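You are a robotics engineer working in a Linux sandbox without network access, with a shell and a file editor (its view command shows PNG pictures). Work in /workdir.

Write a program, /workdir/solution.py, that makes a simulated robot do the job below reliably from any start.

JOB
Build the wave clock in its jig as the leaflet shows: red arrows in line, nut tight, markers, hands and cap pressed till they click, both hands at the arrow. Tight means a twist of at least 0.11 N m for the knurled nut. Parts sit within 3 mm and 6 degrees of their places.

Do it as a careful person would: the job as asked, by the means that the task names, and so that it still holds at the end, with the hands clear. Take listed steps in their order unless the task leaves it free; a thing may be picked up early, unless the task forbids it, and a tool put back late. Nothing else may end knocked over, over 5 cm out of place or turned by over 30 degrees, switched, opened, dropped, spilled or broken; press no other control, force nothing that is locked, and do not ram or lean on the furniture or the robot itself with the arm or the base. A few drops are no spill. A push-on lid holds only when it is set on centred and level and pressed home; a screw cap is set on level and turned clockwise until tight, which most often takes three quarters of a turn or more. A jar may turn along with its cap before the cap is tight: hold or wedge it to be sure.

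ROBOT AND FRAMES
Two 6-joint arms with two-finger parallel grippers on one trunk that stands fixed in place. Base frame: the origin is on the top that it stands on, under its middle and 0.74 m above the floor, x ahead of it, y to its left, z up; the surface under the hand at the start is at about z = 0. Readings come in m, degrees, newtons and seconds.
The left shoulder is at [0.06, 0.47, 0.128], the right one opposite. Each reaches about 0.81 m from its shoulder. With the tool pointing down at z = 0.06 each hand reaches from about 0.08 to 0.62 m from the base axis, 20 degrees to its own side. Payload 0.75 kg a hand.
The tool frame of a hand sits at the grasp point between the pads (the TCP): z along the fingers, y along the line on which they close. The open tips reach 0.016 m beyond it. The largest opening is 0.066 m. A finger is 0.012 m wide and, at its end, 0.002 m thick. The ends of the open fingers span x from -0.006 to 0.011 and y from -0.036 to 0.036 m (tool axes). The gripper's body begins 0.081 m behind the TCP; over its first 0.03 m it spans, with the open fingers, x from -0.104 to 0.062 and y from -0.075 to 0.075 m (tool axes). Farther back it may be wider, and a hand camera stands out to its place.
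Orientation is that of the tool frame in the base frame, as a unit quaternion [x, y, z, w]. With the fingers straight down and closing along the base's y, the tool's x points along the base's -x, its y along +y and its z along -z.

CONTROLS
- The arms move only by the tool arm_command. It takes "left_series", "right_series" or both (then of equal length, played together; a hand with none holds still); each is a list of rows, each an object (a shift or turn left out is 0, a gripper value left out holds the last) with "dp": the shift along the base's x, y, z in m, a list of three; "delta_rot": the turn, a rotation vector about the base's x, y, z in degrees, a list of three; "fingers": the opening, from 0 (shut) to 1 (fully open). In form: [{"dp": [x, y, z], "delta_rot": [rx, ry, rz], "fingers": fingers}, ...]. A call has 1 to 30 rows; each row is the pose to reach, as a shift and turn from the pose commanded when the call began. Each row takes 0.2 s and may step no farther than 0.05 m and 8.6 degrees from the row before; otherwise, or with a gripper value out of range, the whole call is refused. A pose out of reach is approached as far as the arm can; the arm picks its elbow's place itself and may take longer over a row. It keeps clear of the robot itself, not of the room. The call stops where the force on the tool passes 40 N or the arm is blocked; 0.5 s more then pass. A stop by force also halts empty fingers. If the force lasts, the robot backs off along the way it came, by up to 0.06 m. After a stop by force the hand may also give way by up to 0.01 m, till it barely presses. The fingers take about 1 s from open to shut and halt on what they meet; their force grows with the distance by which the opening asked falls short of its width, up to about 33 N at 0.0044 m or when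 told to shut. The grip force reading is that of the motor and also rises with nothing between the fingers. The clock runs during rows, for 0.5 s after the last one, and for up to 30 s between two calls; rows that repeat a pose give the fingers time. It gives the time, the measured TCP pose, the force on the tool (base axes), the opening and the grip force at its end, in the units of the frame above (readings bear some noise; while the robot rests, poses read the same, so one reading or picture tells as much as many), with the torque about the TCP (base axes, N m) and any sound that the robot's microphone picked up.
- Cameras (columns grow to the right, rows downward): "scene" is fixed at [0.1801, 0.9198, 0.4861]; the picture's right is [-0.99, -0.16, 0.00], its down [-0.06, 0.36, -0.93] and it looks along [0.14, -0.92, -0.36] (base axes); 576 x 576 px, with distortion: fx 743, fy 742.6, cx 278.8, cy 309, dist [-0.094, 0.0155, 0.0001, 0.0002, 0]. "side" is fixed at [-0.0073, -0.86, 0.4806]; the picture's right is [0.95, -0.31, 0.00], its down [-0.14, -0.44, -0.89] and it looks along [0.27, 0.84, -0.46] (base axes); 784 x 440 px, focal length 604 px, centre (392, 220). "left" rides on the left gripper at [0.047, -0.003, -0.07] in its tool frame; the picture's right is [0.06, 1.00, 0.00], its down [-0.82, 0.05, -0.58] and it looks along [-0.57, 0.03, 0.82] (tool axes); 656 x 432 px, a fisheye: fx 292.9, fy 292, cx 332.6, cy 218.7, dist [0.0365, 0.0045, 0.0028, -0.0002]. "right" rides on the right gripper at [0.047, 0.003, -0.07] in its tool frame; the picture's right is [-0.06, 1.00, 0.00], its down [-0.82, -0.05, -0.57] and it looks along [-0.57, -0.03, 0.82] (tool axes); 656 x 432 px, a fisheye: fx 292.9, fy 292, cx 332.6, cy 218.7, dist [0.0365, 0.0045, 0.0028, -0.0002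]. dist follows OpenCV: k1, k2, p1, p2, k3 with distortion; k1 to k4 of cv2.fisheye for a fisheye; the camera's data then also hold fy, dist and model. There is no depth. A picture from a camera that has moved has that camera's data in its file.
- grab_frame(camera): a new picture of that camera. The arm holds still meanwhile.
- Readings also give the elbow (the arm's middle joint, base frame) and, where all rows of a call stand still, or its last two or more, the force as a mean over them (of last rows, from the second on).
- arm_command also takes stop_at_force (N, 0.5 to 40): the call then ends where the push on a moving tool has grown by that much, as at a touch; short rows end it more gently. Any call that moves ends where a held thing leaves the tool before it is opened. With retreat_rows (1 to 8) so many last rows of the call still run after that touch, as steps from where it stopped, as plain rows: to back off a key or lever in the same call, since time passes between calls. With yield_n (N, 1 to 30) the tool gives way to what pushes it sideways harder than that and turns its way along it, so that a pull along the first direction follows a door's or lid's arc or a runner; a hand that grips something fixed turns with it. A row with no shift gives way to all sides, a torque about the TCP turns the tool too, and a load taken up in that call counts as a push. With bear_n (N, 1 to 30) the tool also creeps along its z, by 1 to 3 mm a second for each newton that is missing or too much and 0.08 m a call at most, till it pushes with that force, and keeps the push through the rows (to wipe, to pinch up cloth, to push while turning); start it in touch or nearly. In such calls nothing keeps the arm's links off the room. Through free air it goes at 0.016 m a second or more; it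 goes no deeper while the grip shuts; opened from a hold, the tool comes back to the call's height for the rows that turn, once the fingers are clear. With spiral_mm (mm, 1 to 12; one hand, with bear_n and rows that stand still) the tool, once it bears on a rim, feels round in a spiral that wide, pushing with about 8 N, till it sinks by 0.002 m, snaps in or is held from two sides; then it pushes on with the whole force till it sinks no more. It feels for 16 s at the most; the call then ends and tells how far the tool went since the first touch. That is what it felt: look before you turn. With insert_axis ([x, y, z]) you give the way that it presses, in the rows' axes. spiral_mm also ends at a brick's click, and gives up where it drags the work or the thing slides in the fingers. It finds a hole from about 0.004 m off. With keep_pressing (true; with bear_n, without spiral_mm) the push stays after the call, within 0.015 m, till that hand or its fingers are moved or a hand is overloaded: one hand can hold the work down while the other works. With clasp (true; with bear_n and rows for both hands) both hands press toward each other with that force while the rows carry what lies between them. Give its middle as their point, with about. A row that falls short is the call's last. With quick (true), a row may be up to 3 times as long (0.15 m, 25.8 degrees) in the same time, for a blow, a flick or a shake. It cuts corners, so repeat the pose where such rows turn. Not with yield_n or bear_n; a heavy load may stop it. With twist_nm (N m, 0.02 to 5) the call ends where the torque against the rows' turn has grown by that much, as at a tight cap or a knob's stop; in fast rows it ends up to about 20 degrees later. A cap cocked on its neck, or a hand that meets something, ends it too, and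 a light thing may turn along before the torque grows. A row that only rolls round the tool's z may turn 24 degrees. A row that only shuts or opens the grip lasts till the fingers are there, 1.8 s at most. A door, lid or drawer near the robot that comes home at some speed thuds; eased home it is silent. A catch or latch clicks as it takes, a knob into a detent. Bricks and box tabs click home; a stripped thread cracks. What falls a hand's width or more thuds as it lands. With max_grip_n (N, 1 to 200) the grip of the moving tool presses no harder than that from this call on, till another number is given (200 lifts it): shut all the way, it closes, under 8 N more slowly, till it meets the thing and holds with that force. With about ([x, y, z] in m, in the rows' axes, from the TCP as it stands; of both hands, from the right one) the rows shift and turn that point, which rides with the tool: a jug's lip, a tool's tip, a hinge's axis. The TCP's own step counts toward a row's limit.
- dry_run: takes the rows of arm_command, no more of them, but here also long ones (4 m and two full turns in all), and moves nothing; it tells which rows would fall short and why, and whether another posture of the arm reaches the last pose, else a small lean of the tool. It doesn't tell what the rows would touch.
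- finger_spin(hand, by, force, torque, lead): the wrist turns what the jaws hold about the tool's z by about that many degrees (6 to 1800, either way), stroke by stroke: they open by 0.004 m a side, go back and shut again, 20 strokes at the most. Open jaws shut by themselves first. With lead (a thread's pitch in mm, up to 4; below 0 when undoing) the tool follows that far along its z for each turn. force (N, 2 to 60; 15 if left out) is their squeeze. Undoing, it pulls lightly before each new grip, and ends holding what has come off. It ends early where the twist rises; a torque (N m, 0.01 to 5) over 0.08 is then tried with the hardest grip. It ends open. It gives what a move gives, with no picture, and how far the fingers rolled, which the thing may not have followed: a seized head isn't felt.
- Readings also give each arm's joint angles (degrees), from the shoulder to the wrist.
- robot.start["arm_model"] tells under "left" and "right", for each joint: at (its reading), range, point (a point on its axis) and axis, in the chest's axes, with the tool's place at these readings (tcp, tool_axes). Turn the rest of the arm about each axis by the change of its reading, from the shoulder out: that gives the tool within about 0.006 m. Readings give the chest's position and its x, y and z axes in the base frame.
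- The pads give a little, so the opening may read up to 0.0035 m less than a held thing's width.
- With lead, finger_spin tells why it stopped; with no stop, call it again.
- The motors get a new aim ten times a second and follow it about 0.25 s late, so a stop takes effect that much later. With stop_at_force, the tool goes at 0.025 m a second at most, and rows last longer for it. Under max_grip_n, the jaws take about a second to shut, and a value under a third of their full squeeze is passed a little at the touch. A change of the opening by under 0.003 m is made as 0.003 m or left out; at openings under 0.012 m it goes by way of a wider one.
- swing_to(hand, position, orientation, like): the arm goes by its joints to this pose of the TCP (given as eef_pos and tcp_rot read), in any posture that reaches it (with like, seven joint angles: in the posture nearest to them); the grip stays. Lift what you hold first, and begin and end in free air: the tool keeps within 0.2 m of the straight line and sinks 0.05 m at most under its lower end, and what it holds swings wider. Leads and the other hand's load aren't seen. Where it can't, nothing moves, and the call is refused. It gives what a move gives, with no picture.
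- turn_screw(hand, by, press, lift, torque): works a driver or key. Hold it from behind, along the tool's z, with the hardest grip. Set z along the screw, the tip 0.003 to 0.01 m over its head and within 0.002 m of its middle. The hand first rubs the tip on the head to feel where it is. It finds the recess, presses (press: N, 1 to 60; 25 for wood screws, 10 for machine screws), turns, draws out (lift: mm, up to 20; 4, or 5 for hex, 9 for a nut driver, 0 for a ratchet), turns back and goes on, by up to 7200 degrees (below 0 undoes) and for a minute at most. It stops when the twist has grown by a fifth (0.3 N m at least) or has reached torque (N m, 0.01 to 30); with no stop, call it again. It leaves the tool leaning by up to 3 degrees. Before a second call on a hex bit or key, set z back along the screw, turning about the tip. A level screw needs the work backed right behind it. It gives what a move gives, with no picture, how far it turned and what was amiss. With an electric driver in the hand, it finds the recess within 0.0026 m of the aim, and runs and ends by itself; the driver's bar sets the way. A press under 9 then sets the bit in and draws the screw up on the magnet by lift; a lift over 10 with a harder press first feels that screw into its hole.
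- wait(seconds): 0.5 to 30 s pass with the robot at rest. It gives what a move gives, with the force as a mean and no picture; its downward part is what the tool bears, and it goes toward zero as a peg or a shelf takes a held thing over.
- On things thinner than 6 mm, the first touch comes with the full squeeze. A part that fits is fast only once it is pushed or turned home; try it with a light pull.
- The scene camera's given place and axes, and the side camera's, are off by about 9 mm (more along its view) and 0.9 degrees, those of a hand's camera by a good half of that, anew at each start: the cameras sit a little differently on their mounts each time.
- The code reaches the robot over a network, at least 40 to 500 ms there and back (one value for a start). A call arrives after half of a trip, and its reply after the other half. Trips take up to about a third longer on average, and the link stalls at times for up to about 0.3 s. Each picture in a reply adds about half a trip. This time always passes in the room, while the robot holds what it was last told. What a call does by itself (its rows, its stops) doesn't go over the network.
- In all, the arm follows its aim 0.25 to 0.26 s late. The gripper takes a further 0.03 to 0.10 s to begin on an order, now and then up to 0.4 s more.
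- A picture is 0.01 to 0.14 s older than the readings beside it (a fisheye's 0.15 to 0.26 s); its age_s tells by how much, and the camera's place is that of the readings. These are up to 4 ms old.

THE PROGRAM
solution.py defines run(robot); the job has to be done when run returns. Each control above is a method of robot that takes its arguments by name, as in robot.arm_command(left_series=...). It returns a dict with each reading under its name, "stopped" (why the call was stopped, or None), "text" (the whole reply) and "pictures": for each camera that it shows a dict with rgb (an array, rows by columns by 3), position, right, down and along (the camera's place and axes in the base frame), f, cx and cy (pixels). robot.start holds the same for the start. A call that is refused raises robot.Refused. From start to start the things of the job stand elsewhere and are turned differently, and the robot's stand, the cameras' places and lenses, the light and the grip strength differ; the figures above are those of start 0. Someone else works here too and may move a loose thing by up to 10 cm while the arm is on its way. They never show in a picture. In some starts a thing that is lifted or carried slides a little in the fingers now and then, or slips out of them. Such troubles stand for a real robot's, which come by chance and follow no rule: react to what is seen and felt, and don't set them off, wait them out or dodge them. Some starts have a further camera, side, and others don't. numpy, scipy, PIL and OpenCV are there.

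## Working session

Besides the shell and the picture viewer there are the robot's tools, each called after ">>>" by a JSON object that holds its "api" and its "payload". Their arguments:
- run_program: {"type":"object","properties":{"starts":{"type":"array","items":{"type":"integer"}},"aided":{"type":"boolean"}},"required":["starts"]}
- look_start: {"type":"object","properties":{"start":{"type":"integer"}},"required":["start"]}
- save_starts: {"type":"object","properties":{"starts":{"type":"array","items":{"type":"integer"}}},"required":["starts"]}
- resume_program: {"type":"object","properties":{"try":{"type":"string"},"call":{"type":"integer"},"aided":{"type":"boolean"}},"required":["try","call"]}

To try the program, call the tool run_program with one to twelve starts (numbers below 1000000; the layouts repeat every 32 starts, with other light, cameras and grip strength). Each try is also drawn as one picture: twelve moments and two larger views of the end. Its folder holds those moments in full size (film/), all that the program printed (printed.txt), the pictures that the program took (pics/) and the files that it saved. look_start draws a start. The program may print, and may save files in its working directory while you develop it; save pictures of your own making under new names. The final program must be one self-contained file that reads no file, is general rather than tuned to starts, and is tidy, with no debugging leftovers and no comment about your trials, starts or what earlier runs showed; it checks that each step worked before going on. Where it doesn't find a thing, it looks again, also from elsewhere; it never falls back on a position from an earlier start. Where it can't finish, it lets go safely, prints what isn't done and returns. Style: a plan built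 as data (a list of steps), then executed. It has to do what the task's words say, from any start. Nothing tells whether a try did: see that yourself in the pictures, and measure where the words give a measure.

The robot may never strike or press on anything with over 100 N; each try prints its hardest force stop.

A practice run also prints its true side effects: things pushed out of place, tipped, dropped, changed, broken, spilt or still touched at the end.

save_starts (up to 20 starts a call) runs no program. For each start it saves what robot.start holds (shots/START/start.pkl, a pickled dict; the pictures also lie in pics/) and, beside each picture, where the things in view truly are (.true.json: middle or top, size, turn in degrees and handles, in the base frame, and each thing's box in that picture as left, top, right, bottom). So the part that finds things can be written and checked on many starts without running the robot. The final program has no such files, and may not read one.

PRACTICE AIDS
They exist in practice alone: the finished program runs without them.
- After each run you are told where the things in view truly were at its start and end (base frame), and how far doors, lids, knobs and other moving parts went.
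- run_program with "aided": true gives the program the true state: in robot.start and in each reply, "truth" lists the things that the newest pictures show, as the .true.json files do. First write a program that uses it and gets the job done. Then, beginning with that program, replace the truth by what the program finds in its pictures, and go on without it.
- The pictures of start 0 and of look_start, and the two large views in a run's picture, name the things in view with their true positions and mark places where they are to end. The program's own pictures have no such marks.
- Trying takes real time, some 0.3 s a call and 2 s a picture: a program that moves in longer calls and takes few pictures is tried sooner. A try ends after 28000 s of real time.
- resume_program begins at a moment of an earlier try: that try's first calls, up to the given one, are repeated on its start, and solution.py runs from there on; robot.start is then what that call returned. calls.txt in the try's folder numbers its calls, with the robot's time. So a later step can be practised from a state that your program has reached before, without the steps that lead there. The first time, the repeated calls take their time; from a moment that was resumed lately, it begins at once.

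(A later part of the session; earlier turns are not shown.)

```bash
cd /workdir; cat src/j_handling.py
```

```text
# ---------------------------------------------------------------- taking and carrying parts

DEPTHS = (0.006, 0.0045, 0.0035, 0.0025, 0.0015, 0.0005, -0.0005)
# The room that a hand should keep at its sides and below it: what is wished for first, what just suffices last.
MARGINS = ((0.003, 0.0009), (0.0007, 0.0009), (0.0007, -0.0001))
SPINS = [level([0, 0, 0], yaw) for yaw in range(0, 360, 15)]


def hold(kind, pitch, depth, yaw=0.0):
    """A part's pose in the tool's frame when the fingertips reach depth beyond its middle."""
    R = attitude(yaw, pitch)
    return Pose(Z * kind.height / 2 - R @ [PAD_MIDDLE, 0, TIP - depth], R).inverse()


def grip_yaws(kind):
    """From which sides a part may be gripped. A clock hand's hub has eight flats and turns in the fingers unless it is held by them."""
    return (22.5, -22.5, 157.5, -157.5) if kind in HANDS else (0, 90, 180, 270) if kind is MOVEMENT else (0,)


def spun(kind, pose):
    """The poses that are all the same to a part."""
    return [pose] if kind in POINTED else [pose @ spin for spin in SPINS]


def opening_for(kind):
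    return min(FULL_OPENING, kind.width + 0.013)


def strain(arm, tool, most_lean=46.0):
    """How awkward a pose near a surface is for an arm; infinite if it will not do."""
    lean = np.degrees(np.arccos(np.clip(-tool.R[2, 2], -1, 1)))
    q = arm.joints(tool) if lean < most_lean and abs(tool.R[2, 1]) < 0.12 else None
    if not in_range(q) or q[2] < 42 or max(abs(q[3]), abs(q[5])) > 150:
        return np.inf
    return (lean / 20) ** 2 + (max(0, 68 - q[2]) / 14) ** 2 + (q[3] / 60) ** 2 + (max(0, 40 - abs(q[4])) / 12) ** 2 + (q[5] / 100) ** 2


@dataclass
class Load:
    """What a hand holds: the part, its pose in the tool's frame, its goal in the frame of the place named base, and the tool's pose when it took it."""
    part: Part
    held: Pose
    base: str
    goal: Pose
    final: bool = True
    origin: Pose = None
    setbacks: int = 0

    def points(self):
        return self.held(np.vstack([solid[::len(solid) // 16 + 1] for solid in self.part.kind.solids]))


class Handler(Stock):
    """Takes parts from wherever they lie and brings them to where they are wanted."""

    def fits_in(self, tool, opening, solids, aside, below):
        """Whether the hand keeps these margins from the solids."""
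        points = hand_points(opening)
        return gap(solids, tool.shifted(Z * aside)(points), 0.04 * (TIP - points[:, 2])) > aside + below

    def deepest_grips(self, arm, ranked, grip, solids, aside, below):
        """For each depth of grip, the least awkward of the ranked poses of a part at which the hand fits in, open and shut."""
        kind, best = grip.args[0], {}
        depths = [depth for depth in DEPTHS[::-1] if depth + kind.height / 2 > 0.0009]
        for cost, pose in ranked:
            if self.headroom(arm, pose @ grip(0.003).inverse()) < 0.012:
                continue
            for depth in (depth for depth in depths if depth not in best):
                tool = pose @ grip(depth).inverse()
                if not self.fits_in(tool, opening_for(kind), solids, aside, below) or not self.fits_in(tool, kind.width - 0.002, solids, 0.0007, below):
                    break
                best[depth] = cost, pose
            if len(best) == len(depths) or (best and cost > min(best.values(), key=lambda pair: pair[0])[0] + 1.5):
                break
        return best

    def plan_move(self, part, base, goals, final=True, taken_as=None):
        """The arm, its pose at the part and the load with which a loose part is best taken to one of the goals; None if there is no way."""
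        kind, place = part.kind, self.places[base]
        solids, options = self.solids([part]) + part.solids()[1:], []
        fitting_lean = 11 if kind in HANDS else 31
        for arm, pitch, yaw in itertools.product(self.arms.values(), range(-180, 180, 5), grip_yaws(kind)):
            tool, ends = hold(kind, pitch, 0.003, yaw).inverse(), []
            for poses, most_lean in ((spun(kind, taken_as or part.pose), 57), ((place @ goal for goal in goals), fitting_lean if final else 57)):
                costs = ((strain(arm, pose @ tool, most_lean), pose) for pose in poses)
                ends.append(sorted((pair for pair in costs if pair[0] < np.inf), key=lambda pair: pair[0]))
                if not ends[-1]:
                    break
            else:
                options.append((ends[0][0][0] + ends[1][0][0], arm, partial(hold, kind, pitch, yaw=yaw), ends))
        options.sort(key=lambda option: option[0])
        for margins in MARGINS:
            best = (np.inf, None)
            for bound, arm, grip, (sources, targets) in options:
                if bound >= best[0] or (best[1] and bound > options[0][0] + 4):
                    break
                takes = self.deepest_grips(arm, sources, grip, solids, *margins)
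                for depth, (cost, goal) in (self.deepest_grips(arm, targets, grip, solids, *margins) if takes else {}).items():
                    cost += takes[depth][0] + (DEPTHS[0] - depth) / 0.0012 if depth in takes else np.inf
                    if cost < best[0]:
                        best = cost, (arm, takes[depth][1] @ grip(depth).inverse(), Load(part, grip(depth), base, place.inverse() @ goal, final))
            if best[1]:
                return best[1]
        return None

    def nearest_arm(self, point):
        return min(self.arms.values(), key=lambda arm: norm(point - SHOULDER[arm.side]) - 0.1 * (arm is self.right))

    def close_views(self, point, distance=0.15, arm=None):
        return list(self.looks(arm or self.nearest_arm(point), point, distance, 2, CLOSE_VIEWS, 20))

    def inspect(self, part):
        """Looks closely at a loose part and at what lies round it; tells whether it is still there, and searches nearby if not."""
        middle = part.middle
        pictures = self.close_views(middle, 0.19 if part.kind in POINTED else 0.15)
        for name in BOARDS:
            if self.on_board(name, middle) and not self.refit(name, pictures):
                self.find_again(name)
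        self.take_stock(pictures, middle, 0.055)
        if self.missing(part.kind):
            self.take_stock(list(self.looks(self.nearest_arm(middle), middle, 0.27, 4, WIDE_VIEWS, 8)), middle, 0.14)
        return part in self.parts

    def locate(self, kind, near):
        """A loose part of this kind, freshly inspected; the bench is searched if none is known."""
        for _ in range(KIT[kind] + 2):
            if not self.loose(kind):
                self.survey([kind])
            if not self.loose(kind):
                break
            part = min(self.loose(kind), key=lambda part: norm(part.middle - near))
            if self.inspect(part):
                return part
        raise Setback(f'no {kind.name} was found')

    def refit(self, name, pictures):
        """Brings a landmark's place up to date with pictures; tells whether they show it."""
        old, shape = self.places[name], SHAPES[name]
        if name == 'dial':
            taken = {hour: part for hour in HOURS for part in self.parts if norm(old(dial_hole(hour)) - part.pose.p) < 0.012}
            marked = [hour for hour, part in taken.items() if part.fitted and part.kind is SMALL]
            shape = partial(shape, hours=[hour for hour in HOURS if hour not in taken], centre=False, marked=marked)
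        best = None
        for yaw in (0, 3, -3, 6, -6, 9, -9):
            fit = fit_shape(shape, old.turned(Z * yaw), (2, 2, 0.3, 0.1, 0.1, 1.5), list(map(self.view, pictures)))
            if best is None or fit.support > best.support + 0.15:
                best = fit
            if best.support > 0.6:
                break
        if best.support < 0.4 or best.count < 25:
            return False
        self.shift(name, level([*best.pose.p[:2], old.p[2]], best.pose.yaw))
        return True

    def find_again(self, name):
        """Searches for a landmark that has been moved."""
        self.shift(name, self.find_landmark(name)[0])
        self.refit(name, self.close_views(self.places[name].p, 0.2))

    def shift(self, name, pose):
        """Puts a landmark, and what it carries, at a new pose."""
        change, self.places[name] = pose @ self.places[name].inverse(), pose
        if name == self.clock_base:
            for part in self.parts:
                part.pose = change @ part.pose if part.fitted else part.pose

    def take(self, arm, tool, load):
        """Picks up a part with the tool at the given pose, as corrected by a last look."""
        part, kind = load.part, load.part.kind
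        self.travel(arm, tool.shifted(Z * 0.02), opening=opening_for(kind), rest=STILL)
        swivel = 2 if kind in POINTED or 10 < part.pose.tilt < 170 else 0.01
        starts = [part.pose.shifted(by) for by in (0 * X, *0.003 * heading(np.arange(0, 360, 90.0)))]
        views = [self.view(arm.look())]
        fit = best_fit(kind, starts, (2, 2, 0.01, 0.01, 0.01, swivel), views, 0.003)
        if fit.support > 0.45:
            tool, part.pose = fit.pose @ part.pose.inverse() @ tool, fit.pose
        elif likeness(kind, part.pose, views) < 0.25:
            raise Setback(f'the {kind.name} is no longer where it was seen')
        arm.settle(tool.shifted(Z * 0.02), 0.001, 0.002)
        arm.go(tool, step=0.007)
        arm.settle(tool, 0.001, 0.0008, 3)
        if (tool(PINCH) - part.pose.p)[2] > max(0, kind.height - 0.0025):
            arm.go(tool.shifted(-Z * 0.001), free=False)
        self.parts.remove(part)
        if not self.grip(arm, kind, 0.0 if load.final else 0.006):
            self.let_go(arm)
            raise Setback(f'the {kind.name} was not gripped')
        load.held.p += (arm.pose.inverse() @ tool @ load.held).p * [1, 0, 1] - load.held.p * [1, 0, 1]
        arm.load, load.origin = load, tool
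        arm.go(tool.shifted(Z * 0.02), step=0.008)

    def grip(self, arm, kind, askew):
        """Shuts the fingers, anew if they stay wider than the part by more than askew; tells whether they hold it."""
        for _ in range(3):
            arm.fingers(0, 6, max_grip_n=6 if kind is RUBBER else 200)
            if arm.width < kind.width + askew:
                return arm.width > kind.width - 0.005
            arm.fingers(min(FULL_OPENING, arm.width + 0.005), 4)
        return False

    def let_go(self, arm, rise=0.025):
        """Opens the fingers, a little at first, and lifts them clear."""
        width = arm.load.part.kind.width if arm.load else arm.width
        arm.fingers(min(FULL_OPENING, width + 0.003), 2)
        arm.fingers(min(FULL_OPENING, width + 0.011), 2)
        arm.load = None
        arm.go(arm.pose.shifted(Z * rise), step=0.009, free=False)

    def check_grip(self, arm):
        kind = arm.load.part.kind
        if arm.width < kind.width - 0.005:
            arm.load = None
            raise Setback(f'the {kind.name} has slipped out of the fingers')

    def measure_load(self, arm, picture):
        """Finds how the part sits between the fingers; it may have slid or turned. Tells whether the picture shows it."""
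        load, kind = arm.load, arm.load.part.kind
        self.check_grip(arm)
        up = unit(load.held.R[:, 2] * [1, 0, 1])
        frame = Pose(load.held.p, np.column_stack([np.cross(Y, up), Y, up]))
        views = [(picture, self.cal.camera(picture).at(frame.inverse() @ self.cal.mount(arm.side)))]
        start, down = frame.inverse() @ load.held, -(arm.pose.R @ frame.R)[2]
        sigma = (0.4, 0.3, 4, 0.3, 0.4 if kind is MOVEMENT else 1.5, 0.6 if kind in HANDS else 0.3)
        fit = best_fit(kind, [start.shifted(down * slide) for slide in (0, 0.0035, 0.007, -0.0035, -0.007)], sigma, views, 0.003)
        if fit.support > 0.4:
            load.held = frame @ fit.pose
        return fit.support > 0.4

    def aim(self, arm):
        """The tool pose that puts the load at its goal."""
        return self.places[arm.load.base] @ arm.load.goal @ arm.load.held.inverse()

    def deliver(self, arm, above):
        """Brings the load over its goal, where both are measured once more; gives the tool pose that puts it there."""
        self.travel(arm, self.aim(arm).shifted(Z * above), rest=STILL)
        picture = arm.look()
        self.measure_load(arm, picture)
        if arm.load.base in SHAPES:
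            self.refit(arm.load.base, [picture])
        return self.aim(arm)

    def set_down(self, arm):
        """Leaves the load at its goal as a loose part."""
        part, tool = arm.load.part, self.deliver(arm, 0.02)
        arm.settle(tool.shifted(Z * 0.007), 0.0007 if arm.load.base == 'rack' else 0.003, 0.0015)
        arm.lower(tool, 0.002)
        part.pose = self.places[arm.load.base] @ arm.load.goal
        self.let_go(arm)
        self.parts.append(part)

    def occupied(self, without):
        """What a part that is laid on the table has to keep clear of."""
        return self.solids([without])[1:] + self.tall_solids() + [pillar(self.places['jig'].p, 2 * DIAL_RADIUS + 0.02, 0.06), pillar([0, 0, 0], 0.17, 1)]

    def free_spots(self, without):
        """Bare places on the table that both arms reach."""
        spots = np.array([[x, y, 0] for x in np.arange(0.04, 0.46, 0.015) for y in np.arange(-0.24, 0.25, 0.015)])
        room = np.min([solid.distance(spots + Z * 0.004) for solid in self.occupied(without)], axis=0)
        merit = 4 * np.minimum(room, 0.045) - np.maximum(0.55, np.max([norm((spots - SHOULDER[side])[:, :2]) for side in SIDES], axis=0))
        for _ in range(3):
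            spot = spots[merit.argmax()]
            merit[norm(spots - spot) < 0.04] = -9
            yield spot

    def staging_goals(self, part):
        """Where a part can be put so that it is easier to fit, best first: upright in the rack or on the table, else less tipped than it is."""
        kind, rack, tilt = part.kind, self.places['rack'], part.pose.tilt
        if kind is SMALL and (tilt > 10 or norm((part.middle - self.places['jig'].p)[:2]) < JIG_RADIUS + 0.04):
            room = {tuple(hole): min(0.06, *(norm(other.middle - rack(hole)) for other in self.parts)) for hole in RACK_HOLES}
            yield 'rack', [Pose(hole + Z * 0.0015) @ spin for hole in sorted(room, key=room.get)[-4:] if room[hole] > 0.02 for spin in SPINS]
        spots, occupied, corners = list(self.free_spots(part)), self.occupied(part), np.vstack(kind.solids)
        for wanted in {LARGE: (0, 44, 90, 108), SMALL: (0, 90, 108)}.get(kind, (0,)):
            for spot in spots if wanted < tilt + 10 else ():
                goals = [kind.resting(spot + Z * 0.0003, spin.R @ turn(Y * wanted * sign)) for spin in SPINS for sign in {1, -1 if wanted else 1}]
                yield 'table', [goal for goal in goals if gap(occupied, goal(corners)) > 0.008]

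    def restage(self, part):
        """Puts a part where it is easier to fit. One that cannot be taken across its axis is at least moved, taken like a ball."""
        ways = [(base, goals, None) for base, goals in self.staging_goals(part)]
        if part.pose.tilt > 10 and part.kind not in POINTED:
            ball = level(part.middle - Z * part.kind.height / 2)
            lift = ball.p[2] - self.floor(ball.p) + 0.001
            ways += [('table', spun(part.kind, level(spot + Z * lift)), ball) for spot in self.free_spots(part)]
        for base, goals, taken_as in ways:
            move = self.plan_move(part, base, goals, False, taken_as)
            if move:
                self.take(*move)
                return self.set_down(move[0])
        raise Setback(f'the {part.kind.name} lies where no hand can take it')

    def lay_aside(self, arm):
        """Stands the load on a free place on the table, however it sits in the fingers."""
        load, solids = arm.load, self.solids()
        load.part.pose = arm.pose @ load.held
        for base, goals in self.staging_goals(load.part):
            tools = [goal @ load.held.inverse() for goal in goals if base == 'table']
            for tool in sorted((tool for tool in tools if strain(arm, tool, 57) < np.inf), key=partial(strain, arm, most_lean=57)):
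                tool = tool.shifted(Z * max(0, 0.0015 - tool(hand_points(arm.width))[:, 2].min()))
                if self.fits_in(tool, opening_for(load.part.kind), solids, 0.003, 0) and self.headroom(arm, tool) > 0.012:
                    load.base, load.goal, load.final = base, tool @ load.held, False
                    return self.set_down(arm)
        raise Setback(f'there is no room to lay the {load.part.kind.name} aside')

    def fetch(self, kind, base, goal):
        """The arm that holds a part of this kind such that it can be brought to the goal."""
        for arm in self.arms.values():
            if arm.load and arm.load.final:
                return arm
            if arm.load:
                self.set_down(arm)
        part = self.locate(kind, self.places[base](goal.p))
        for _ in range(4):
            move = self.plan_move(part, base, spun(kind, goal))
            if move:
                self.take(*move)
                return move[0]
            self.restage(part)
            part = self.locate(kind, part.middle)
        raise Setback(f'no hand can bring the {kind.name} to its place')

    def tips_on(self, point, opening, without=()):
        """The arm and the tool pose with which the fingertips best rest on a point from above."""
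        solids, options = self.solids(without), []
        for arm, pitch, yaw in itertools.product((arm for arm in self.arms.values() if not arm.load), range(0, 31, 6), range(0, 360, 15)):
            R = attitude(yaw, pitch)
            tool = Pose(point - R @ [0.0086 if pitch else 0.0036, 0, TIP], R)
            options.append((strain(arm, tool) + norm(arm.pose.p - tool.p) * 10 + norm(turn_of(arm.pose.R @ R.T)) / 40, arm, tool))
        for cost, arm, tool in sorted(options, key=lambda option: option[0]):
            if cost < np.inf and self.fits_in(tool.shifted(Z * 0.002), opening, solids, 0, 0.0009) and self.headroom(arm, tool) > 0.012:
                return arm, tool
        raise Setback(f'no hand can press on {point.round(3)}')

    def bear(self, arm, tool, at, forces, lowest):
        """Pushes down with one force after the other, until something snaps home or the tool has sunk to the lowest height."""
        clicks = sum(self.clicks)
        for force in forces:
            arm.push(tool, force * np.array([0.5, 0.7, 0.85, 1, 1, 1]), at)
            if sum(self.clicks) > clicks or arm.cut_short or arm.pose.p[2] < lowest:
                return

    def press(self, point, opening, forces, above=0.012, without=()):
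        """Presses down on a point with the fingertips and lifts them off again; gives how much higher they came to rest."""
        arm, tool = self.tips_on(point, opening, without)
        over, at = tool.shifted(Z * above), tool.inverse()(point)
        if norm(arm.pose.p - over.p) < 0.03 and norm(turn_of(arm.pose.R @ over.R.T)) < 10:
            arm.go(over, step=0.015)
        else:
            self.travel(arm, over)
        arm.fingers(opening, 4, max_grip_n=200)
        arm.settle(over, 0.001, 0.003)
        arm.go(tool.shifted(Z * 0.001), step=0.006, free=False)
        self.bear(arm, tool, at, forces, tool.p[2] - 0.004)
        height, here = arm.pose.p[2] - tool.p[2], Pose([*arm.pose.p[:2], tool.p[2]], tool.R)
        arm.push(here, (4, 0), at)
        if arm.width > opening + 0.003:
            arm.fingers(arm.width + 0.008)
        arm.go(here.shifted(Z * above), step=0.01, free=False)
        return height
```

```bash
cd /workdir; sed -n 1,290p src/k_job.py
```

```text
# ---------------------------------------------------------------- the job

MOVEMENT_TOP, SHOULDER_TOP, PIN_TOP = (POCKET_FLOOR + z for z in (0.016, 0.032, 0.0545))
FACE = POST_TOP + DIAL_THICKNESS
DIAL = Kind('dial', 'steel', DIAL_THICKNESS, DIAL_THICKNESS, [drum(2000 * DIAL_RADIUS, -6, 0)[k::4] for k in range(4)])
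DIAL_LEAN = 6.5
# The dial's rim is gripped at one of so many places, a notch apart.
NOTCHES, NOTCH = 72, 5.0
PRESSES = (12, 20, 26, 31)
NUT_SEAT, NUT_TWIST = FACE + BRASS.height, 0.22
SEATS, CAP_DOME = {HOUR: 0.0637, MINUTE: 0.0722, CAP: 0.0801}, 0.003
# A push-fit part that has sunk to less than this above its seat has found its way in.
ENTRIES = {LARGE: 0.0043, SMALL: 0.0043, HOUR: 0.0065, MINUTE: 0.0063, CAP: 0.004}
# Where it is set down, one try after the other: millimetres from its seat towards the arm's shoulder, and across that.
PECKS = ((0.7, 0), (0.2, 0), (1.3, 0), (0.7, 0), (1.2, 0.4), (1.2, -0.4))
MARKER_ORDER = (12, 3, 6, 9, 1, 2, 4, 5, 7, 8, 10, 11)
ASKEW, ATTEMPTS = 6, 6


def drawn_back(tool):
    return tool.shifted(-0.048 * unit(tool.R[:, 2] * [1, 1, 0]))


class Job(Handler):
    """The leaflet's steps. Each raises Setback unless it has seen or felt that it worked."""
    clock_base = 'jig'

    def fitted(self, kind):
        return next(part for part in self.parts if part.kind is kind and part.fitted)

    def on_shaft(self, z):
        """The pose on the shaft at a height, facing the arrows."""
        base, jig = self.places[self.clock_base], self.places['jig']
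        return level([*(base if self.clock_base == 'dial' else self.fitted(MOVEMENT).pose).p[:2], z], jig.yaw + wrap(base.yaw - jig.yaw) / 2)

    def fetch_for_shaft(self, kind, z):
        return self.fetch(kind, self.clock_base, self.places[self.clock_base].inverse() @ self.on_shaft(z))

    def record(self, part, pose):
        part.pose, part.fitted = pose, True
        self.parts.append(part)

    def take_in_bench(self):
        self.survey(KIT, self.scenes())
        for picture in self.cal.pictures:
            picture.forget()

    def fit_movement(self):
        """Dips one corner into the pocket, slides it against the walls and lays the movement flat."""
        arm = self.fetch(MOVEMENT, 'jig', level(Z * (POCKET_FLOOR + 0.0015)))
        self.deliver(arm, 0.025)
        part, held, seat = arm.load.part, arm.load.held, self.places['jig'] @ level(Z * POCKET_FLOOR)
        corner = np.array([-0.028, -0.028 * SENSE[arm.side], 0])
        inward = seat.R @ unit(-corner)

        def tool(tipped, inset):
            return seat.turned(np.cross(inward, Z) * 5.5 * tipped, seat(corner)).shifted(inward * inset + Z * 0.0005) @ held.inverse()

        for _ in range(3):
            arm.settle(tool(1, 0.004).shifted(Z * 0.011), 0.0008, 0.003)
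            arm.go(tool(1, 0.004), step=0.003, free=False)
            arm.follow([arm.yielding(tool(1, 0.004 - 0.0065 * k), -k * (inward + Z), held(corner)) for k in (0.25, 0.5, 0.75, 1, 1)], free=False)
            arm.follow([arm.yielding(tool(1 - k, -0.002), -0.6 * inward - (1 + 3 * k) * Z, held.p) for k in (0.2, 0.4, 0.6, 0.8, 1, 1)], free=False)
            if (arm.pose @ held).p[2] < POCKET_FLOOR + 0.004:
                break
            arm.go(arm.pose.shifted(Z * 0.012), step=0.006, free=False)
            self.deliver(arm, 0.025)
            held, seat = arm.load.held, self.places['jig'] @ level(Z * POCKET_FLOOR)
        else:
            raise Setback('the movement does not go into the pocket')
        arm.go(arm.pose, free=False)
        self.let_go(arm, 0.04)
        part.pose = seat
        self.parts.append(part)
        views = list(map(self.view, self.close_views(seat(Z * 0.02), 0.18, arm)))
        fits = [fit_part(SHAFT, seat.shifted(Z * lift), (2, 2, 3, 3, 3, 0.01), views) for lift in (0, 0.005)]
        part.pose = max(fits, key=lambda fit: fit.count).pose
        if max(fit.support for fit in fits) < 0.5 or abs(part.pose.p[2] - POCKET_FLOOR) > 0.002 or part.pose.tilt > 2.5:
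            raise Setback('the movement does not lie flat in the pocket')
        part.pose, part.fitted = fit_part(SHAFT, level([*part.pose.p[:2], POCKET_FLOOR], seat.yaw), (1, 1, 0.5, 0.01, 0.01, 0.01), views, 0.002).pose, True

    def thread(self, kind, z):
        """Lowers a part over the shaft to the height z and lets go of it there."""
        arm = self.fetch_for_shaft(kind, z)
        part, tool = arm.load.part, self.deliver(arm, PIN_TOP + 0.014 - z)
        arm.settle(tool.shifted(Z * (PIN_TOP + 0.005 - z)), 0.0006, 0.0015)
        arm.go(tool.shifted(Z * 0.004), step=0.005, free=False)
        arm.lower(tool, 0.004)
        self.check_grip(arm)
        if arm.pose.p[2] - tool.p[2] > 0.004:
            raise Setback(f'the {kind.name} does not go over the shaft')
        self.let_go(arm, 0.015)
        self.record(part, self.on_shaft(z))

    def tamp(self, kind, seat):
        """Presses a washer down round the shaft, which also tells how high it sits."""
        washer = self.fitted(kind)
        washer.pose = self.on_shaft(seat)
        if self.press(washer.pose(Z * kind.height), 0.013, [8], 0.014, [self.fitted(MOVEMENT)]) > 0.004:
            raise Setback(f'the {kind.name} does not sit on its seat')

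    def clear_jig(self):
        """Takes away the loose parts that the dial would cover."""
        jig = self.places['jig'].p
        self.take_stock(list(self.looks(self.right, jig, 0.24, 4 if any(map(self.missing, KIT)) else 2, VIEWS, 20)), jig, DIAL_RADIUS + 0.04)
        for _ in range(10):
            for arm in self.arms.values():
                if arm.load:
                    self.set_down(arm)
            covered = [part for part in self.loose() if norm((part.middle - jig)[:2]) < DIAL_RADIUS + 0.025]
            if not covered:
                return
            if self.inspect(covered[0]):
                self.restage(covered[0])
        raise Setback('the jig could not be cleared')

    def dial_over_seat(self, held, height):
        """The left tool's pose that holds the dial at a height over its seat, its far side leaning down."""
        tool = self.on_shaft(FACE) @ held.inverse()
        return tool.turned(np.cross(Z, unit(tool.R[:, 2])) * DIAL_LEAN, self.on_shaft(FACE).p).shifted(Z * height)

    def dial_carry(self, tool, held):
        """The tool poses that carry the dial from its stand to above its seat."""
        start, end = tool.shifted(Z * 0.08) @ held, self.dial_over_seat(held, 0.06) @ held
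        return [start.towards(end, part) @ held.inverse() for part in (0, 0.25, 0.5, 0.75, 1)]

    def room_along(self, poses, low):
        """How much room the open left hand has on its way through these poses. Nearness to a joint's end or to the arm's own foot counts too."""
        arm, hand = self.left, hand_points(FULL_OPENING)
        if not all(map(arm.reaches, poses)):
            return -1.0
        q = np.array([arm.joints(pose) for pose in poses])
        if np.abs(np.diff(q, axis=0)).max() > 55:
            return -1.0
        room = min((q[:, 2].min() - 30) / 1000, (np.abs(q[:, 4]).min() - 10) / 700, (JOINT_RANGE[:, 1] - q).min() / 400, (q - JOINT_RANGE[:, 0]).min() / 400)
        for pose, joints in zip(poses, q):
            if room > 0:
                tool, points, _ = forward('left', joints)
                from_foot = norm((np.vstack([points[3], tool(hand)]) - SHOULDER['left'])[:, :2])
                room = min(room, from_foot[0] - 0.153, from_foot.min() - 0.133, self.headroom(arm, pose) - 0.008,
                           gap(low, pose(hand)), gap(low, *limb_balls(self.cal, 'left', joints)))
        return room

    def rim_grips(self):
        """For each way of pinching the dial's rim, and notch by notch round it: the left tool's pose, the dial's pose in it, and the room here and at the jig."""
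        dial, low = self.places['dial'], self.solids(['dial'])[1:]
        for skew, roll in itertools.product((0, 15, -15, 30, -30, 45, -45), (90, -90)):
            first = Pose(dial.p + 0.092 * X + Z * 0.0205, attitude(180 + skew, 80, roll))
            tools = [first.turned(Z * NOTCH * k, dial.p) for k in range(NOTCHES)]
            helds = [tool.inverse() @ dial.shifted(Z * 0.0235).turned(unit(np.cross(Z, tool.R[:, 2])) * 10, tool.p) for tool in tools]
            ends = [self.dial_over_seat(held, 0.011) for held in helds]
            here = [self.room_along([tool, drawn_back(tool)], [solid for solid in low if solid is not self.stand]) for tool in tools]
            there = [self.room_along([end, drawn_back(end)], low) for end in ends]
            yield tools, helds, np.minimum(here, 0.016) - abs(skew) / 15000, np.minimum(there, 0.016) - abs(skew) / 15000

    def best_carry(self, grips, notches):
        """The room, the tool's pose and the dial's pose in it for the best way to the jig once the dial has been turned by so many notches."""
        low, rim, best = self.solids(['dial'])[1:], np.vstack(DIAL.solids), (0.0, None, None)
        options = [(min(here[k], there[(k - notches) % NOTCHES]), tools[k], helds[(k - notches) % NOTCHES]) for tools, helds, here, there in grips for k in range(NOTCHES)]
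        for room, tool, held in sorted(options, key=lambda option: -option[0]):
            if room <= best[0]:
                break
            poses = self.dial_carry(tool, held)
            room = min(room, self.room_along(poses, low), *(gap(self.tall_solids(), (pose @ held)(rim)) for pose in poses))
            if room > best[0]:
                best = room, tool, held
        return best

    def plan_dial_move(self):
        """The left tool's pose at the dial's rim, the dial's pose in it, and by how much to turn the dial where it lies; 0 if it can go to the jig as it is."""
        grips, best, wanted = list(self.rim_grips()), (-1.0, None), 0
        for notches in sorted(range(-NOTCHES // 2, NOTCHES // 2), key=abs):
            toll = 0.003 * bool(notches) + 0.0002 * abs(notches)
            if 0.012 - toll > best[0]:
                room, tool, held = self.best_carry(grips, notches)
                if tool and min(room, 0.012) - toll > best[0]:
                    best, wanted = (min(room, 0.012) - toll, (tool, held, 0)), notches
        if wanted:
            best = (0.0, None)
            for (tools, helds, here, _), k, count in itertools.product(grips, range(NOTCHES), range(1, abs(wanted) + 1)):
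                room = here.take(k + np.sign(wanted) * np.arange(count + 1), mode='wrap').min()
                if room > 0 and min(room, 0.012) * count ** 0.5 > best[0]:
                    best = min(room, 0.012) * count ** 0.5, (tools[k], helds[k], np.sign(wanted) * count * NOTCH)
        if not best[1]:
            raise Setback('the left hand finds no way to take the dial to the jig')
        return best[1]

    def pinch_dial(self, tool, held):
        """Slides the open left hand over the dial's rim and shuts it, which lifts that side."""
        arm, dial = self.left, self.places['dial']
        self.travel(arm, drawn_back(tool).shifted(Z * 0.03), opening=FULL_OPENING, rest=STILL)
        seen = fit_shape(dial_shape, dial, (2, 2, 0.3, 0.1, 0.1, 1.5), [self.view(arm.look())])
        if seen.support < 0.25 or norm(seen.pose.p - dial.p) > 0.006:
            raise Setback('the dial is no longer where it was seen')
        arm.settle(drawn_back(tool), 0.001, 0.0015)
        arm.go(tool, step=0.01, free=False)
        arm.fingers(0, 8, max_grip_n=200)
        if not 0.003 < arm.width < 0.009:
            self.release_dial(dial)
            raise Setback('the dial was not gripped')
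        arm.load, arm.doubt = Load(Part(DIAL, self.places.pop('dial')), held, 'jig', Pose(), origin=tool), 1.0

    def take_dial(self):
        """Takes the dial to above the jig. Where the wrist cannot turn it far enough on the way, it is first turned on its stand."""
        arm = self.left
        for _ in range(6):
            if not self.refit('dial', self.close_views(self.places['dial'].p, 0.2, arm)):
                self.find_again('dial')
            dial, (tool, held, angle) = self.places['dial'], self.plan_dial_move()
            self.pinch_dial(tool, held)
            if not angle:
                return arm.go(*self.dial_carry(tool, held), step=0.02)
            arc = [tool.turned(Z * angle * part, dial.p) for part in (0, 0.5, 1)]
            try:
                arm.go(*(pose.shifted(Z * 0.02) for pose in arc), step=0.01)
                arm.settle(arc[-1].shifted(Z * 0.02), 0.0015, 0.003)
                arm.go(arc[-1], step=0.005, free=False)
            finally:
                self.release_dial(level(dial.p, (arm.pose @ held).yaw))
        raise Setback('the dial could not be turned on its stand')

    def release_dial(self, pose):
        """Lowers the dial's near rim on the opening finger, so that it comes to lie at the pose, and draws the hand back."""
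        arm = self.left
        for opening in (0.012, 0.024, 0.038, 0.052, FULL_OPENING):
            arm.fingers(opening, 2)
        arm.load, self.places['dial'] = None, pose
        arm.go(drawn_back(arm.pose), step=0.01, free=False)

    def sight_dial(self, starts, pictures, reach):
        """The dial's pose, level or not, as the pictures show it near the first of these poses that fits."""
        shape, views = partial(dial_shape, centre=False), list(map(self.view, pictures))
        for start in starts:
            fit = fit_shape(shape, fit_shape(shape, start, (6, 6, 6, 3, 3, 4), views, reach).pose, (2, 2, 2, 1, 1, 3), views, 0.004)
            if fit.support > 0.5:
                return fit.pose
        raise Setback('the dial is not where it should be')

    def lay_dial(self):
        """The left hand holds the dial by its rim; the right camera guides it over the shaft and on to the posts."""
        left, right, load = self.left, self.right, self.left.load
        left.settle(self.dial_over_seat(load.held, 0.06), 0.003, 0.003)
        self.check_grip(left)
        in_the_way = [pillar(centre - Z * 0.08, 0.12, 0.16) for centre in (*limb_balls(self.cal, 'left', left.q)[0], left.pose(-Z * 0.06))]
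        viewpoints = self.viewpoints(right, self.on_shaft(PIN_TOP).p, 0.21, [(pitch, roll, 0) for pitch in (0, 12, -12, 24) for roll in (0, 60, -60)])
        viewpoint = next((pose for pose in viewpoints if gap(in_the_way, pose(hand_points(FULL_OPENING))) > 0.01 and pose.p[2] > 0.16), None)
        if viewpoint is None:
            raise Setback('the right camera cannot watch the dial')
        right.go(right.pose.shifted(Z * max(0, viewpoint.p[2] - right.pose.p[2])), viewpoint, rest=STILL)
        for height, within in ((0.06, 0.01), (0.042, 0.001), (0.0165, 0.0005)):
            for _ in range(6):
                left.go(self.dial_over_seat(load.held, height), step=0.007, rest=STILL, free=height > 0.02)
                swivels = [(left.pose @ load.held).turned(Z * angle, left.pose(PINCH)) for angle in (0, 7, -7, 14, -14, 21, -21, 28, -28)]
                seen = self.sight_dial(swivels, [right.look()], 0.012 if height > 0.05 else 0.004)
                load.held = left.pose.inverse() @ seen
                if norm((seen(-Z * 0.003) - self.on_shaft(0).p)[:2]) < within:
                    break
        left.go(self.dial_over_seat(load.held, 0.0095), step=0.003, rest=STILL, free=False)
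        self.release_dial(self.on_shaft(FACE))
        self.travel(left, REST['left'], alone=False)

    def dial_is_home(self):
        """Looks whether the dial lies flat on the posts, over the shaft, with its arrow in line."""
        seat = self.on_shaft(FACE)
        if self.left.load or norm(self.places['dial'].p - seat.p) > 0.05:
            return False
        seen = self.sight_dial([seat.turned(Z * yaw) for yaw in (0, 6, -6, 12, -12)], self.close_views(seat.p, 0.2, self.right), 0.008)
        self.places['dial'] = level([*seen.p[:2], FACE], seen.yaw)
        return abs(seen.p[2] - FACE) < 0.002 and seen.tilt < 1.5 and abs(wrap(seen.yaw - seat.yaw)) < 3

    def fit_dial(self):
        if not self.left.load and 'dial' not in self.places:
            raise Setback('the dial has been dropped')
        if not self.dial_is_home():
            if not self.left.load:
                self.take_dial()
            self.lay_dial()
            if not self.dial_is_home():
                raise Setback('the dial does not lie right on its posts')
        self.clock_base = 'dial'
        self.fitted(MOVEMENT).pose = self.on_shaft(POCKET_FLOOR)

    def see(self, kind, seat, arm=None):
        """How a part that should have this pose on the dial shows in close views."""
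        pictures = self.close_views(seat.p, 0.17 if kind in POINTED else 0.15, arm)
        self.refit('dial', pictures)
        starts = [seat.shifted(Z * lift).turned(Z * yaw) for lift in (-0.003, 0, 0.003, 0.007) for yaw in (range(-49, 50, 7) if kind in POINTED else (0,))]
        return best_fit(kind, starts, (1.5, 1.5, 3, 1, 1, 4 if kind in POINTED else 0.01), list(map(self.view, pictures)))
```

```bash
cd /workdir; sed -n 291,560p src/k_job.py
```

```text
    def nut_holds(self, arm):
        """Turns the gripped nut on by small steps; tells whether it took the full twist twice running."""
        twists = []
        while len(twists) < 3 or (len(twists) < 12 and max(twists[-2:]) > 0.08):
            arm.send([arm.command.turned(arm.command.R[:, 2] * roll, arm.command(PINCH)) for roll in (1.5, 3, 3, 3, 3)])
            twists.append(arm.twist)
            if len(twists) > 1 and min(twists[-2:]) > NUT_TWIST:
                return True
        return False

    def tighten_nut(self):
        """Runs the nut down stroke by stroke, bearing on it so that the clock stays still, until it takes the twist."""
        nut, arm = self.fitted(NUT), self.left
        self.refit('dial', self.close_views(nut.pose.p, 0.15, arm))
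        nut.pose = self.on_shaft(nut.pose.p[2])
        yaw, opening = bearing(nut.pose.p - SHOULDER['left']), opening_for(NUT)

        def tool(roll, push=0):
            R = attitude(yaw, 0, roll)
            return arm.yielding(Pose([*nut.pose.p[:2], max(nut.pose.p[2] + 0.0015, NUT_SEAT + 0.0022)] - R @ PINCH, R), -Z * push, PINCH)

        for _ in range(24):
            if norm(arm.pose(PINCH) - nut.pose.p) > 0.02:
                self.travel(arm, tool(-120).shifted(Z * 0.03), opening=opening)
                arm.settle(tool(-120).shifted(Z * 0.012), 0.001, 0.002)
            else:
                arm.go(arm.pose.shifted(Z * 0.005), tool(-120).shifted(Z * 0.005), step=0.005)
            arm.go(tool(-120), step=0.004)
            arm.settle(tool(-120), 0.001, 0.001, 4)
            arm.fingers(0, 4, max_grip_n=200)
            arm.follow([tool(-120, 6)], free=False)
            arm.follow([tool(roll, 6) for roll in np.linspace(-112, 88, 26)] + [tool(88, 4)], free=False, twist_nm=0.07)
            tight, width = (arm.cut_short or arm.twist > 0.1) and self.nut_holds(arm), arm.width
            arm.follow([arm.pose], opening, free=False)
            if abs(width - NUT.width) > 0.004:
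                raise Setback('the fingers have lost the nut')
            nut.pose.p[2] = max(NUT_SEAT, nut.pose.p[2] - 0.00045)
            if tight:
                break
        else:
            raise Setback('the nut does not get tight')
        arm.go(arm.pose.shifted(Z * 0.035), step=0.01, free=False)
        if min(nut.pose.p[2], self.see(NUT, nut.pose, arm).pose.p[2]) > NUT_SEAT + 0.002:
            raise Setback('the nut has stuck before it was down on its washer')
        nut.pose = self.on_shaft(NUT_SEAT)
        self.check_arrows()

    def check_arrows(self):
        if abs(wrap(self.places['dial'].yaw - self.places['jig'].yaw)) > ASKEW:
            raise Setback('the red arrows are not in line')

    def miss(self, arm):
        """How far the load is from its goal."""
        return (arm.pose @ arm.load.held).p - (self.places[arm.load.base] @ arm.load.goal).p

    def rub(self, arm, tool, inward, number):
        """Rubs a clock hand to and fro, row by row, over the step on which it hangs. The thinner spindle in its bore keeps it from straying."""
        across = np.cross(Z, inward)
        fast, slow = (3 * inward, 0.8 * across) if number % 3 == 2 else (3 * across, 2.2 * inward)
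        forces = [fast * np.sin(3 * np.pi * part) + slow * part * (-1) ** number - 3.5 * Z for part in np.linspace(-1, 1, 25)]
        arm.follow([arm.yielding(tool, force, arm.load.held.p) for force in [-2 * Z, *forces, -3.5 * Z]], free=False)

    def feel_for_seat(self, arm, clear):
        """Sets the load down lightly, from the height clear above its goal, until it sinks in; in the end it also feels round."""
        kind, clicks = arm.load.part.kind, sum(self.clicks)
        entry, inward = ENTRIES[kind], unit((SHOULDER[arm.side] - self.aim(arm).p) * [1, 1, 0])
        for number, (inset, offset) in enumerate(PECKS):
            tool = self.aim(arm).shifted((inset * inward + offset * np.cross(Z, inward)) * MM)
            low = tool.shifted(Z * (entry - 0.0015))
            if number:
                arm.go(Pose([*arm.pose.p[:2], tool.p[2] + clear], tool.R), step=0.003, free=False)
            arm.settle(tool.shifted(Z * clear), 0.0004, 0.0012)
            arm.follow((arm.way(arm.pose, low, 0.002) or []) + [arm.yielding(low, -Z * force, arm.load.held.p) for force in (1, 2)], free=False)
            for count in range(6 if kind in HANDS else 0):
                if entry < self.miss(arm)[2] < entry + 0.0045:
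                    self.rub(arm, tool.shifted(Z * entry), inward, count)
            if kind not in HANDS and number > 3 and self.miss(arm)[2] > entry:
                arm.send([arm.command] * 5, bear_n=10, spiral_mm=3 if kind.peg else 2, insert_axis=[0, 0, -1])
            self.check_grip(arm)
            if sum(self.clicks) > clicks or self.miss(arm)[2] < entry:
                return
        raise Setback(f'the {kind.name} does not find its way in')

    def push_in(self, arm, clear):
        """Finds the load's way in and pushes it home, or as far as the grip will bear."""
        load, tool, clicks = arm.load, self.aim(arm), sum(self.clicks)
        self.feel_for_seat(arm, clear)
        if sum(self.clicks) == clicks and norm(self.miss(arm)[:2]) < 0.004:
            self.bear(arm, Pose([*arm.pose.p[:2], tool.p[2]], tool.R), load.held.p, PRESSES, tool.p[2] + 0.0002)
            arm.push(Pose(arm.pose.p, tool.R), (8, 5, 3, 3), load.held.p)
        if sum(self.clicks) == clicks:
            self.measure_load(arm, arm.look())
            if self.miss(arm)[2] > ENTRIES[load.part.kind] + 0.0007 or norm(self.miss(arm)[:2]) > 0.0045:
                raise Setback(f'the {load.part.kind.name} has not gone in')
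        self.let_go(arm)
        self.record(load.part, self.places[load.base] @ load.goal)

    def push_fits(self):
        return [part for part in self.parts if part.fitted and part.kind in PUSH_FITS]

    def press_home(self):
        """Presses on the push-fit parts with the fingertips, the latest first, until there has been a click for each.

        A part that neither clicks nor is felt at its proper height counts as loose again.
        """
        parts = self.push_fits()
        for part in parts[::-1]:
            if sum(self.clicks) < len(parts) and (part.kind.peg or part is parts[-1]):
                if not part.kind.peg:
                    self.sight_on_shaft(part.kind, ENTRIES[part.kind])
                height = self.press(part.pose(Z * (part.kind.height + CAP_DOME * (part.kind is CAP))), 0.006 * (part.kind in HANDS), PRESSES)
                if sum(self.clicks) < len(parts) and abs(height) > 0.0015:
                    part.pose, part.fitted = part.pose.shifted(Z * max(height, 0)), False
                    raise Setback(f'the {part.kind.name} has not clicked home')
        if sum(self.clicks) < len(parts):
            print('All parts are felt to be home, though one was not heard to click.')
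        self.clicks[:] = [len(parts)]

    def vacant(self, kind, seat):
        return not any(part.fitted and part.kind is kind and norm(part.pose.p - seat.p) < 0.01 for part in self.parts)

    def fit_markers(self, hours):
        """Sees to it that there is a marker clicked in at each of these hours."""
        for hour in hours:
            kind, seat = SMALL if hour % 3 else LARGE, level(dial_hole(hour))
            if self.vacant(kind, self.places['dial'] @ seat):
                arm = self.fetch(kind, 'dial', seat)
                self.deliver(arm, 0.02)
                self.push_in(arm, kind.peg + 0.003)
        self.press_home()

    def sight_on_shaft(self, kind, highest):
        """Sees that a hand or the cap sits on the shaft, at most so far above its seat, and points right. Else, if it has not clicked, it counts as loose."""
        part, seat = self.fitted(kind), self.on_shaft(SEATS[kind])
        seen = self.see(kind, seat)
        miss, askew = seen.pose.p - seat.p, abs(wrap(seen.pose.yaw - seat.yaw)) * (kind in HANDS)
        loose = sum(self.clicks) < len(self.push_fits())
        if seen.support < 0.3 or norm(miss[:2]) > 0.003 or miss[2] > highest or askew > ASKEW - 2 * loose:
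            if loose:
                part.pose, part.fitted = seen.pose, False
            raise Setback(f'the {kind.name} is not seen on its spindle, pointing right')

    def fit_on_shaft(self, kind):
        """Presses a hand or the cap on to its spindle."""
        seat = SEATS[kind]
        self.fit_markers(MARKER_ORDER)
        if self.vacant(kind, self.on_shaft(seat)):
            arm = self.fetch_for_shaft(kind, seat)
            self.deliver(arm, PIN_TOP + 0.014 - seat)
            self.push_in(arm, PIN_TOP + 0.004 - seat)
        self.press_home()
        self.sight_on_shaft(kind, 0.0025)

    def check_clock(self):
        """Looks the finished clock over."""
        pictures = list(self.looks(self.left, self.on_shaft(FACE).p, 0.22, 3, CLOSE_VIEWS, 20))
        if not self.refit('dial', pictures):
            raise Setback('the dial is not seen in its place')
        self.check_arrows()
        for part in (part for part in self.parts if part.kind in (MINUTE, CAP)):
            fit = fit_part(part.kind, part.pose, (1, 1, 1.5, 0.5, 0.5, 2), list(map(self.view, pictures)))
            if fit.support < 0.3 or norm(fit.pose.p - part.pose.p) > 0.003 or (part.kind is MINUTE and abs(wrap(fit.pose.yaw - self.places['dial'].yaw)) > ASKEW):
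                raise Setback(f'the {part.kind.name} is not seen in its place')

    def back_off(self, arm):
        """Draws a hand away from what it may be touching; its load it keeps."""
        if arm.load and arm.width < arm.load.part.kind.width - 0.005:
            arm.load = None
        if gap(self.solids(), arm.pose(hand_points(arm.width))) < 0.02:
            if not arm.load:
                arm.fingers(min(FULL_OPENING, arm.width + 0.011))
            arm.go(drawn_back(arm.pose) if arm.pose.tilt < 115 and not arm.load else arm.pose.shifted(Z * 0.03), step=0.008, free=False)

    def recover(self):
        """After a setback, brings both hands clear, gives up a grip that keeps failing and looks for whatever has got lost."""
        for arm in self.arms.values():
            with suppress(Setback):
                self.back_off(arm)
            if arm.load and arm.load.part.kind is not DIAL:
                arm.load.setbacks += 1
                if arm.load.setbacks > 1:
                    self.put_back(arm)
        lost = list(filter(self.missing, KIT))
        if lost and self.parts and not any(arm.load for arm in self.arms.values()):
            self.survey(lost)

    def put_back(self, arm):
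        """Gets rid of the load: a push-fit part is laid aside, any other goes back to where it was taken from."""
        part, origin = arm.load.part, arm.load.origin
        if part.kind is DIAL:
            arm.go(*self.dial_carry(origin, arm.load.held)[::-1], origin, step=0.015, free=False)
            self.release_dial(part.pose)
        elif part.kind in PUSH_FITS:
            self.measure_load(arm, arm.look())
            self.lay_aside(arm)
        else:
            self.travel(arm, origin.shifted(Z * 0.02))
            arm.settle(origin.shifted(Z * 0.008), 0.0007, 0.0015)
            arm.lower(origin, 0.002)
            self.let_go(arm)
            self.parts.append(part)

    def stand_down(self):
        """Lets go of everything and takes both arms away from the work."""
        for arm in sorted(self.arms.values(), key=lambda arm: bool(arm.load)):
            with suppress(Setback):
                self.back_off(arm)
                if arm.load:
                    self.put_back(arm)
                self.travel(arm, REST[arm.side], alone=False, opening=FULL_OPENING)

    def attempt(self, action):
        """Carries out one step, trying again after a setback; tells whether it worked."""
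        for number in range(ATTEMPTS):
            try:
                if number:
                    self.recover()
                action()
                return True
            except Setback as setback:
                print(f'Setback: {setback}.')
        return False

    def plan(self):
        """The steps, in the leaflet's order, each as a name and an action."""
        steps = [('cameras placed against the fingers', self.learn_fingers),
                 ('left arm calibrated', self.calibrate_left),
                 ('right arm calibrated', self.calibrate_right),
                 ('parts found', self.take_in_bench),
                 ('movement in the pocket', self.fit_movement),
                 ('rubber washer on the shaft', partial(self.thread, RUBBER, MOVEMENT_TOP + 0.006)),
                 ('rubber washer down', partial(self.tamp, RUBBER, MOVEMENT_TOP)),
                 ('room for the dial', self.clear_jig),
                 ('dial on the posts, arrows in line', self.fit_dial),
                 ('brass washer on the shaft', partial(self.thread, BRASS, FACE + 0.006)),
                 ('brass washer down', partial(self.tamp, BRASS, FACE)),
                 ('nut on the shaft', partial(self.thread, NUT, SHOULDER_TOP)),
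                 ('nut tight', self.tighten_nut)]
        steps += [(f'marker clicked in at {hour}', partial(self.fit_markers, MARKER_ORDER[:k + 1])) for k, hour in enumerate(MARKER_ORDER)]
        steps += [(f'{kind.name} clicked on', partial(self.fit_on_shaft, kind)) for kind in (HOUR, MINUTE, CAP)]
        return steps + [('clock looked over', self.check_clock)]


def run(robot):
    job = Job(robot)
    steps = job.plan()
    try:
        while steps and job.attempt(steps[0][1]):
            steps.pop(0)
    finally:
        job.stand_down()
    print('Not done: ' + '; '.join(name for name, _ in steps) + '.' if steps else 'The clock is built.')
```

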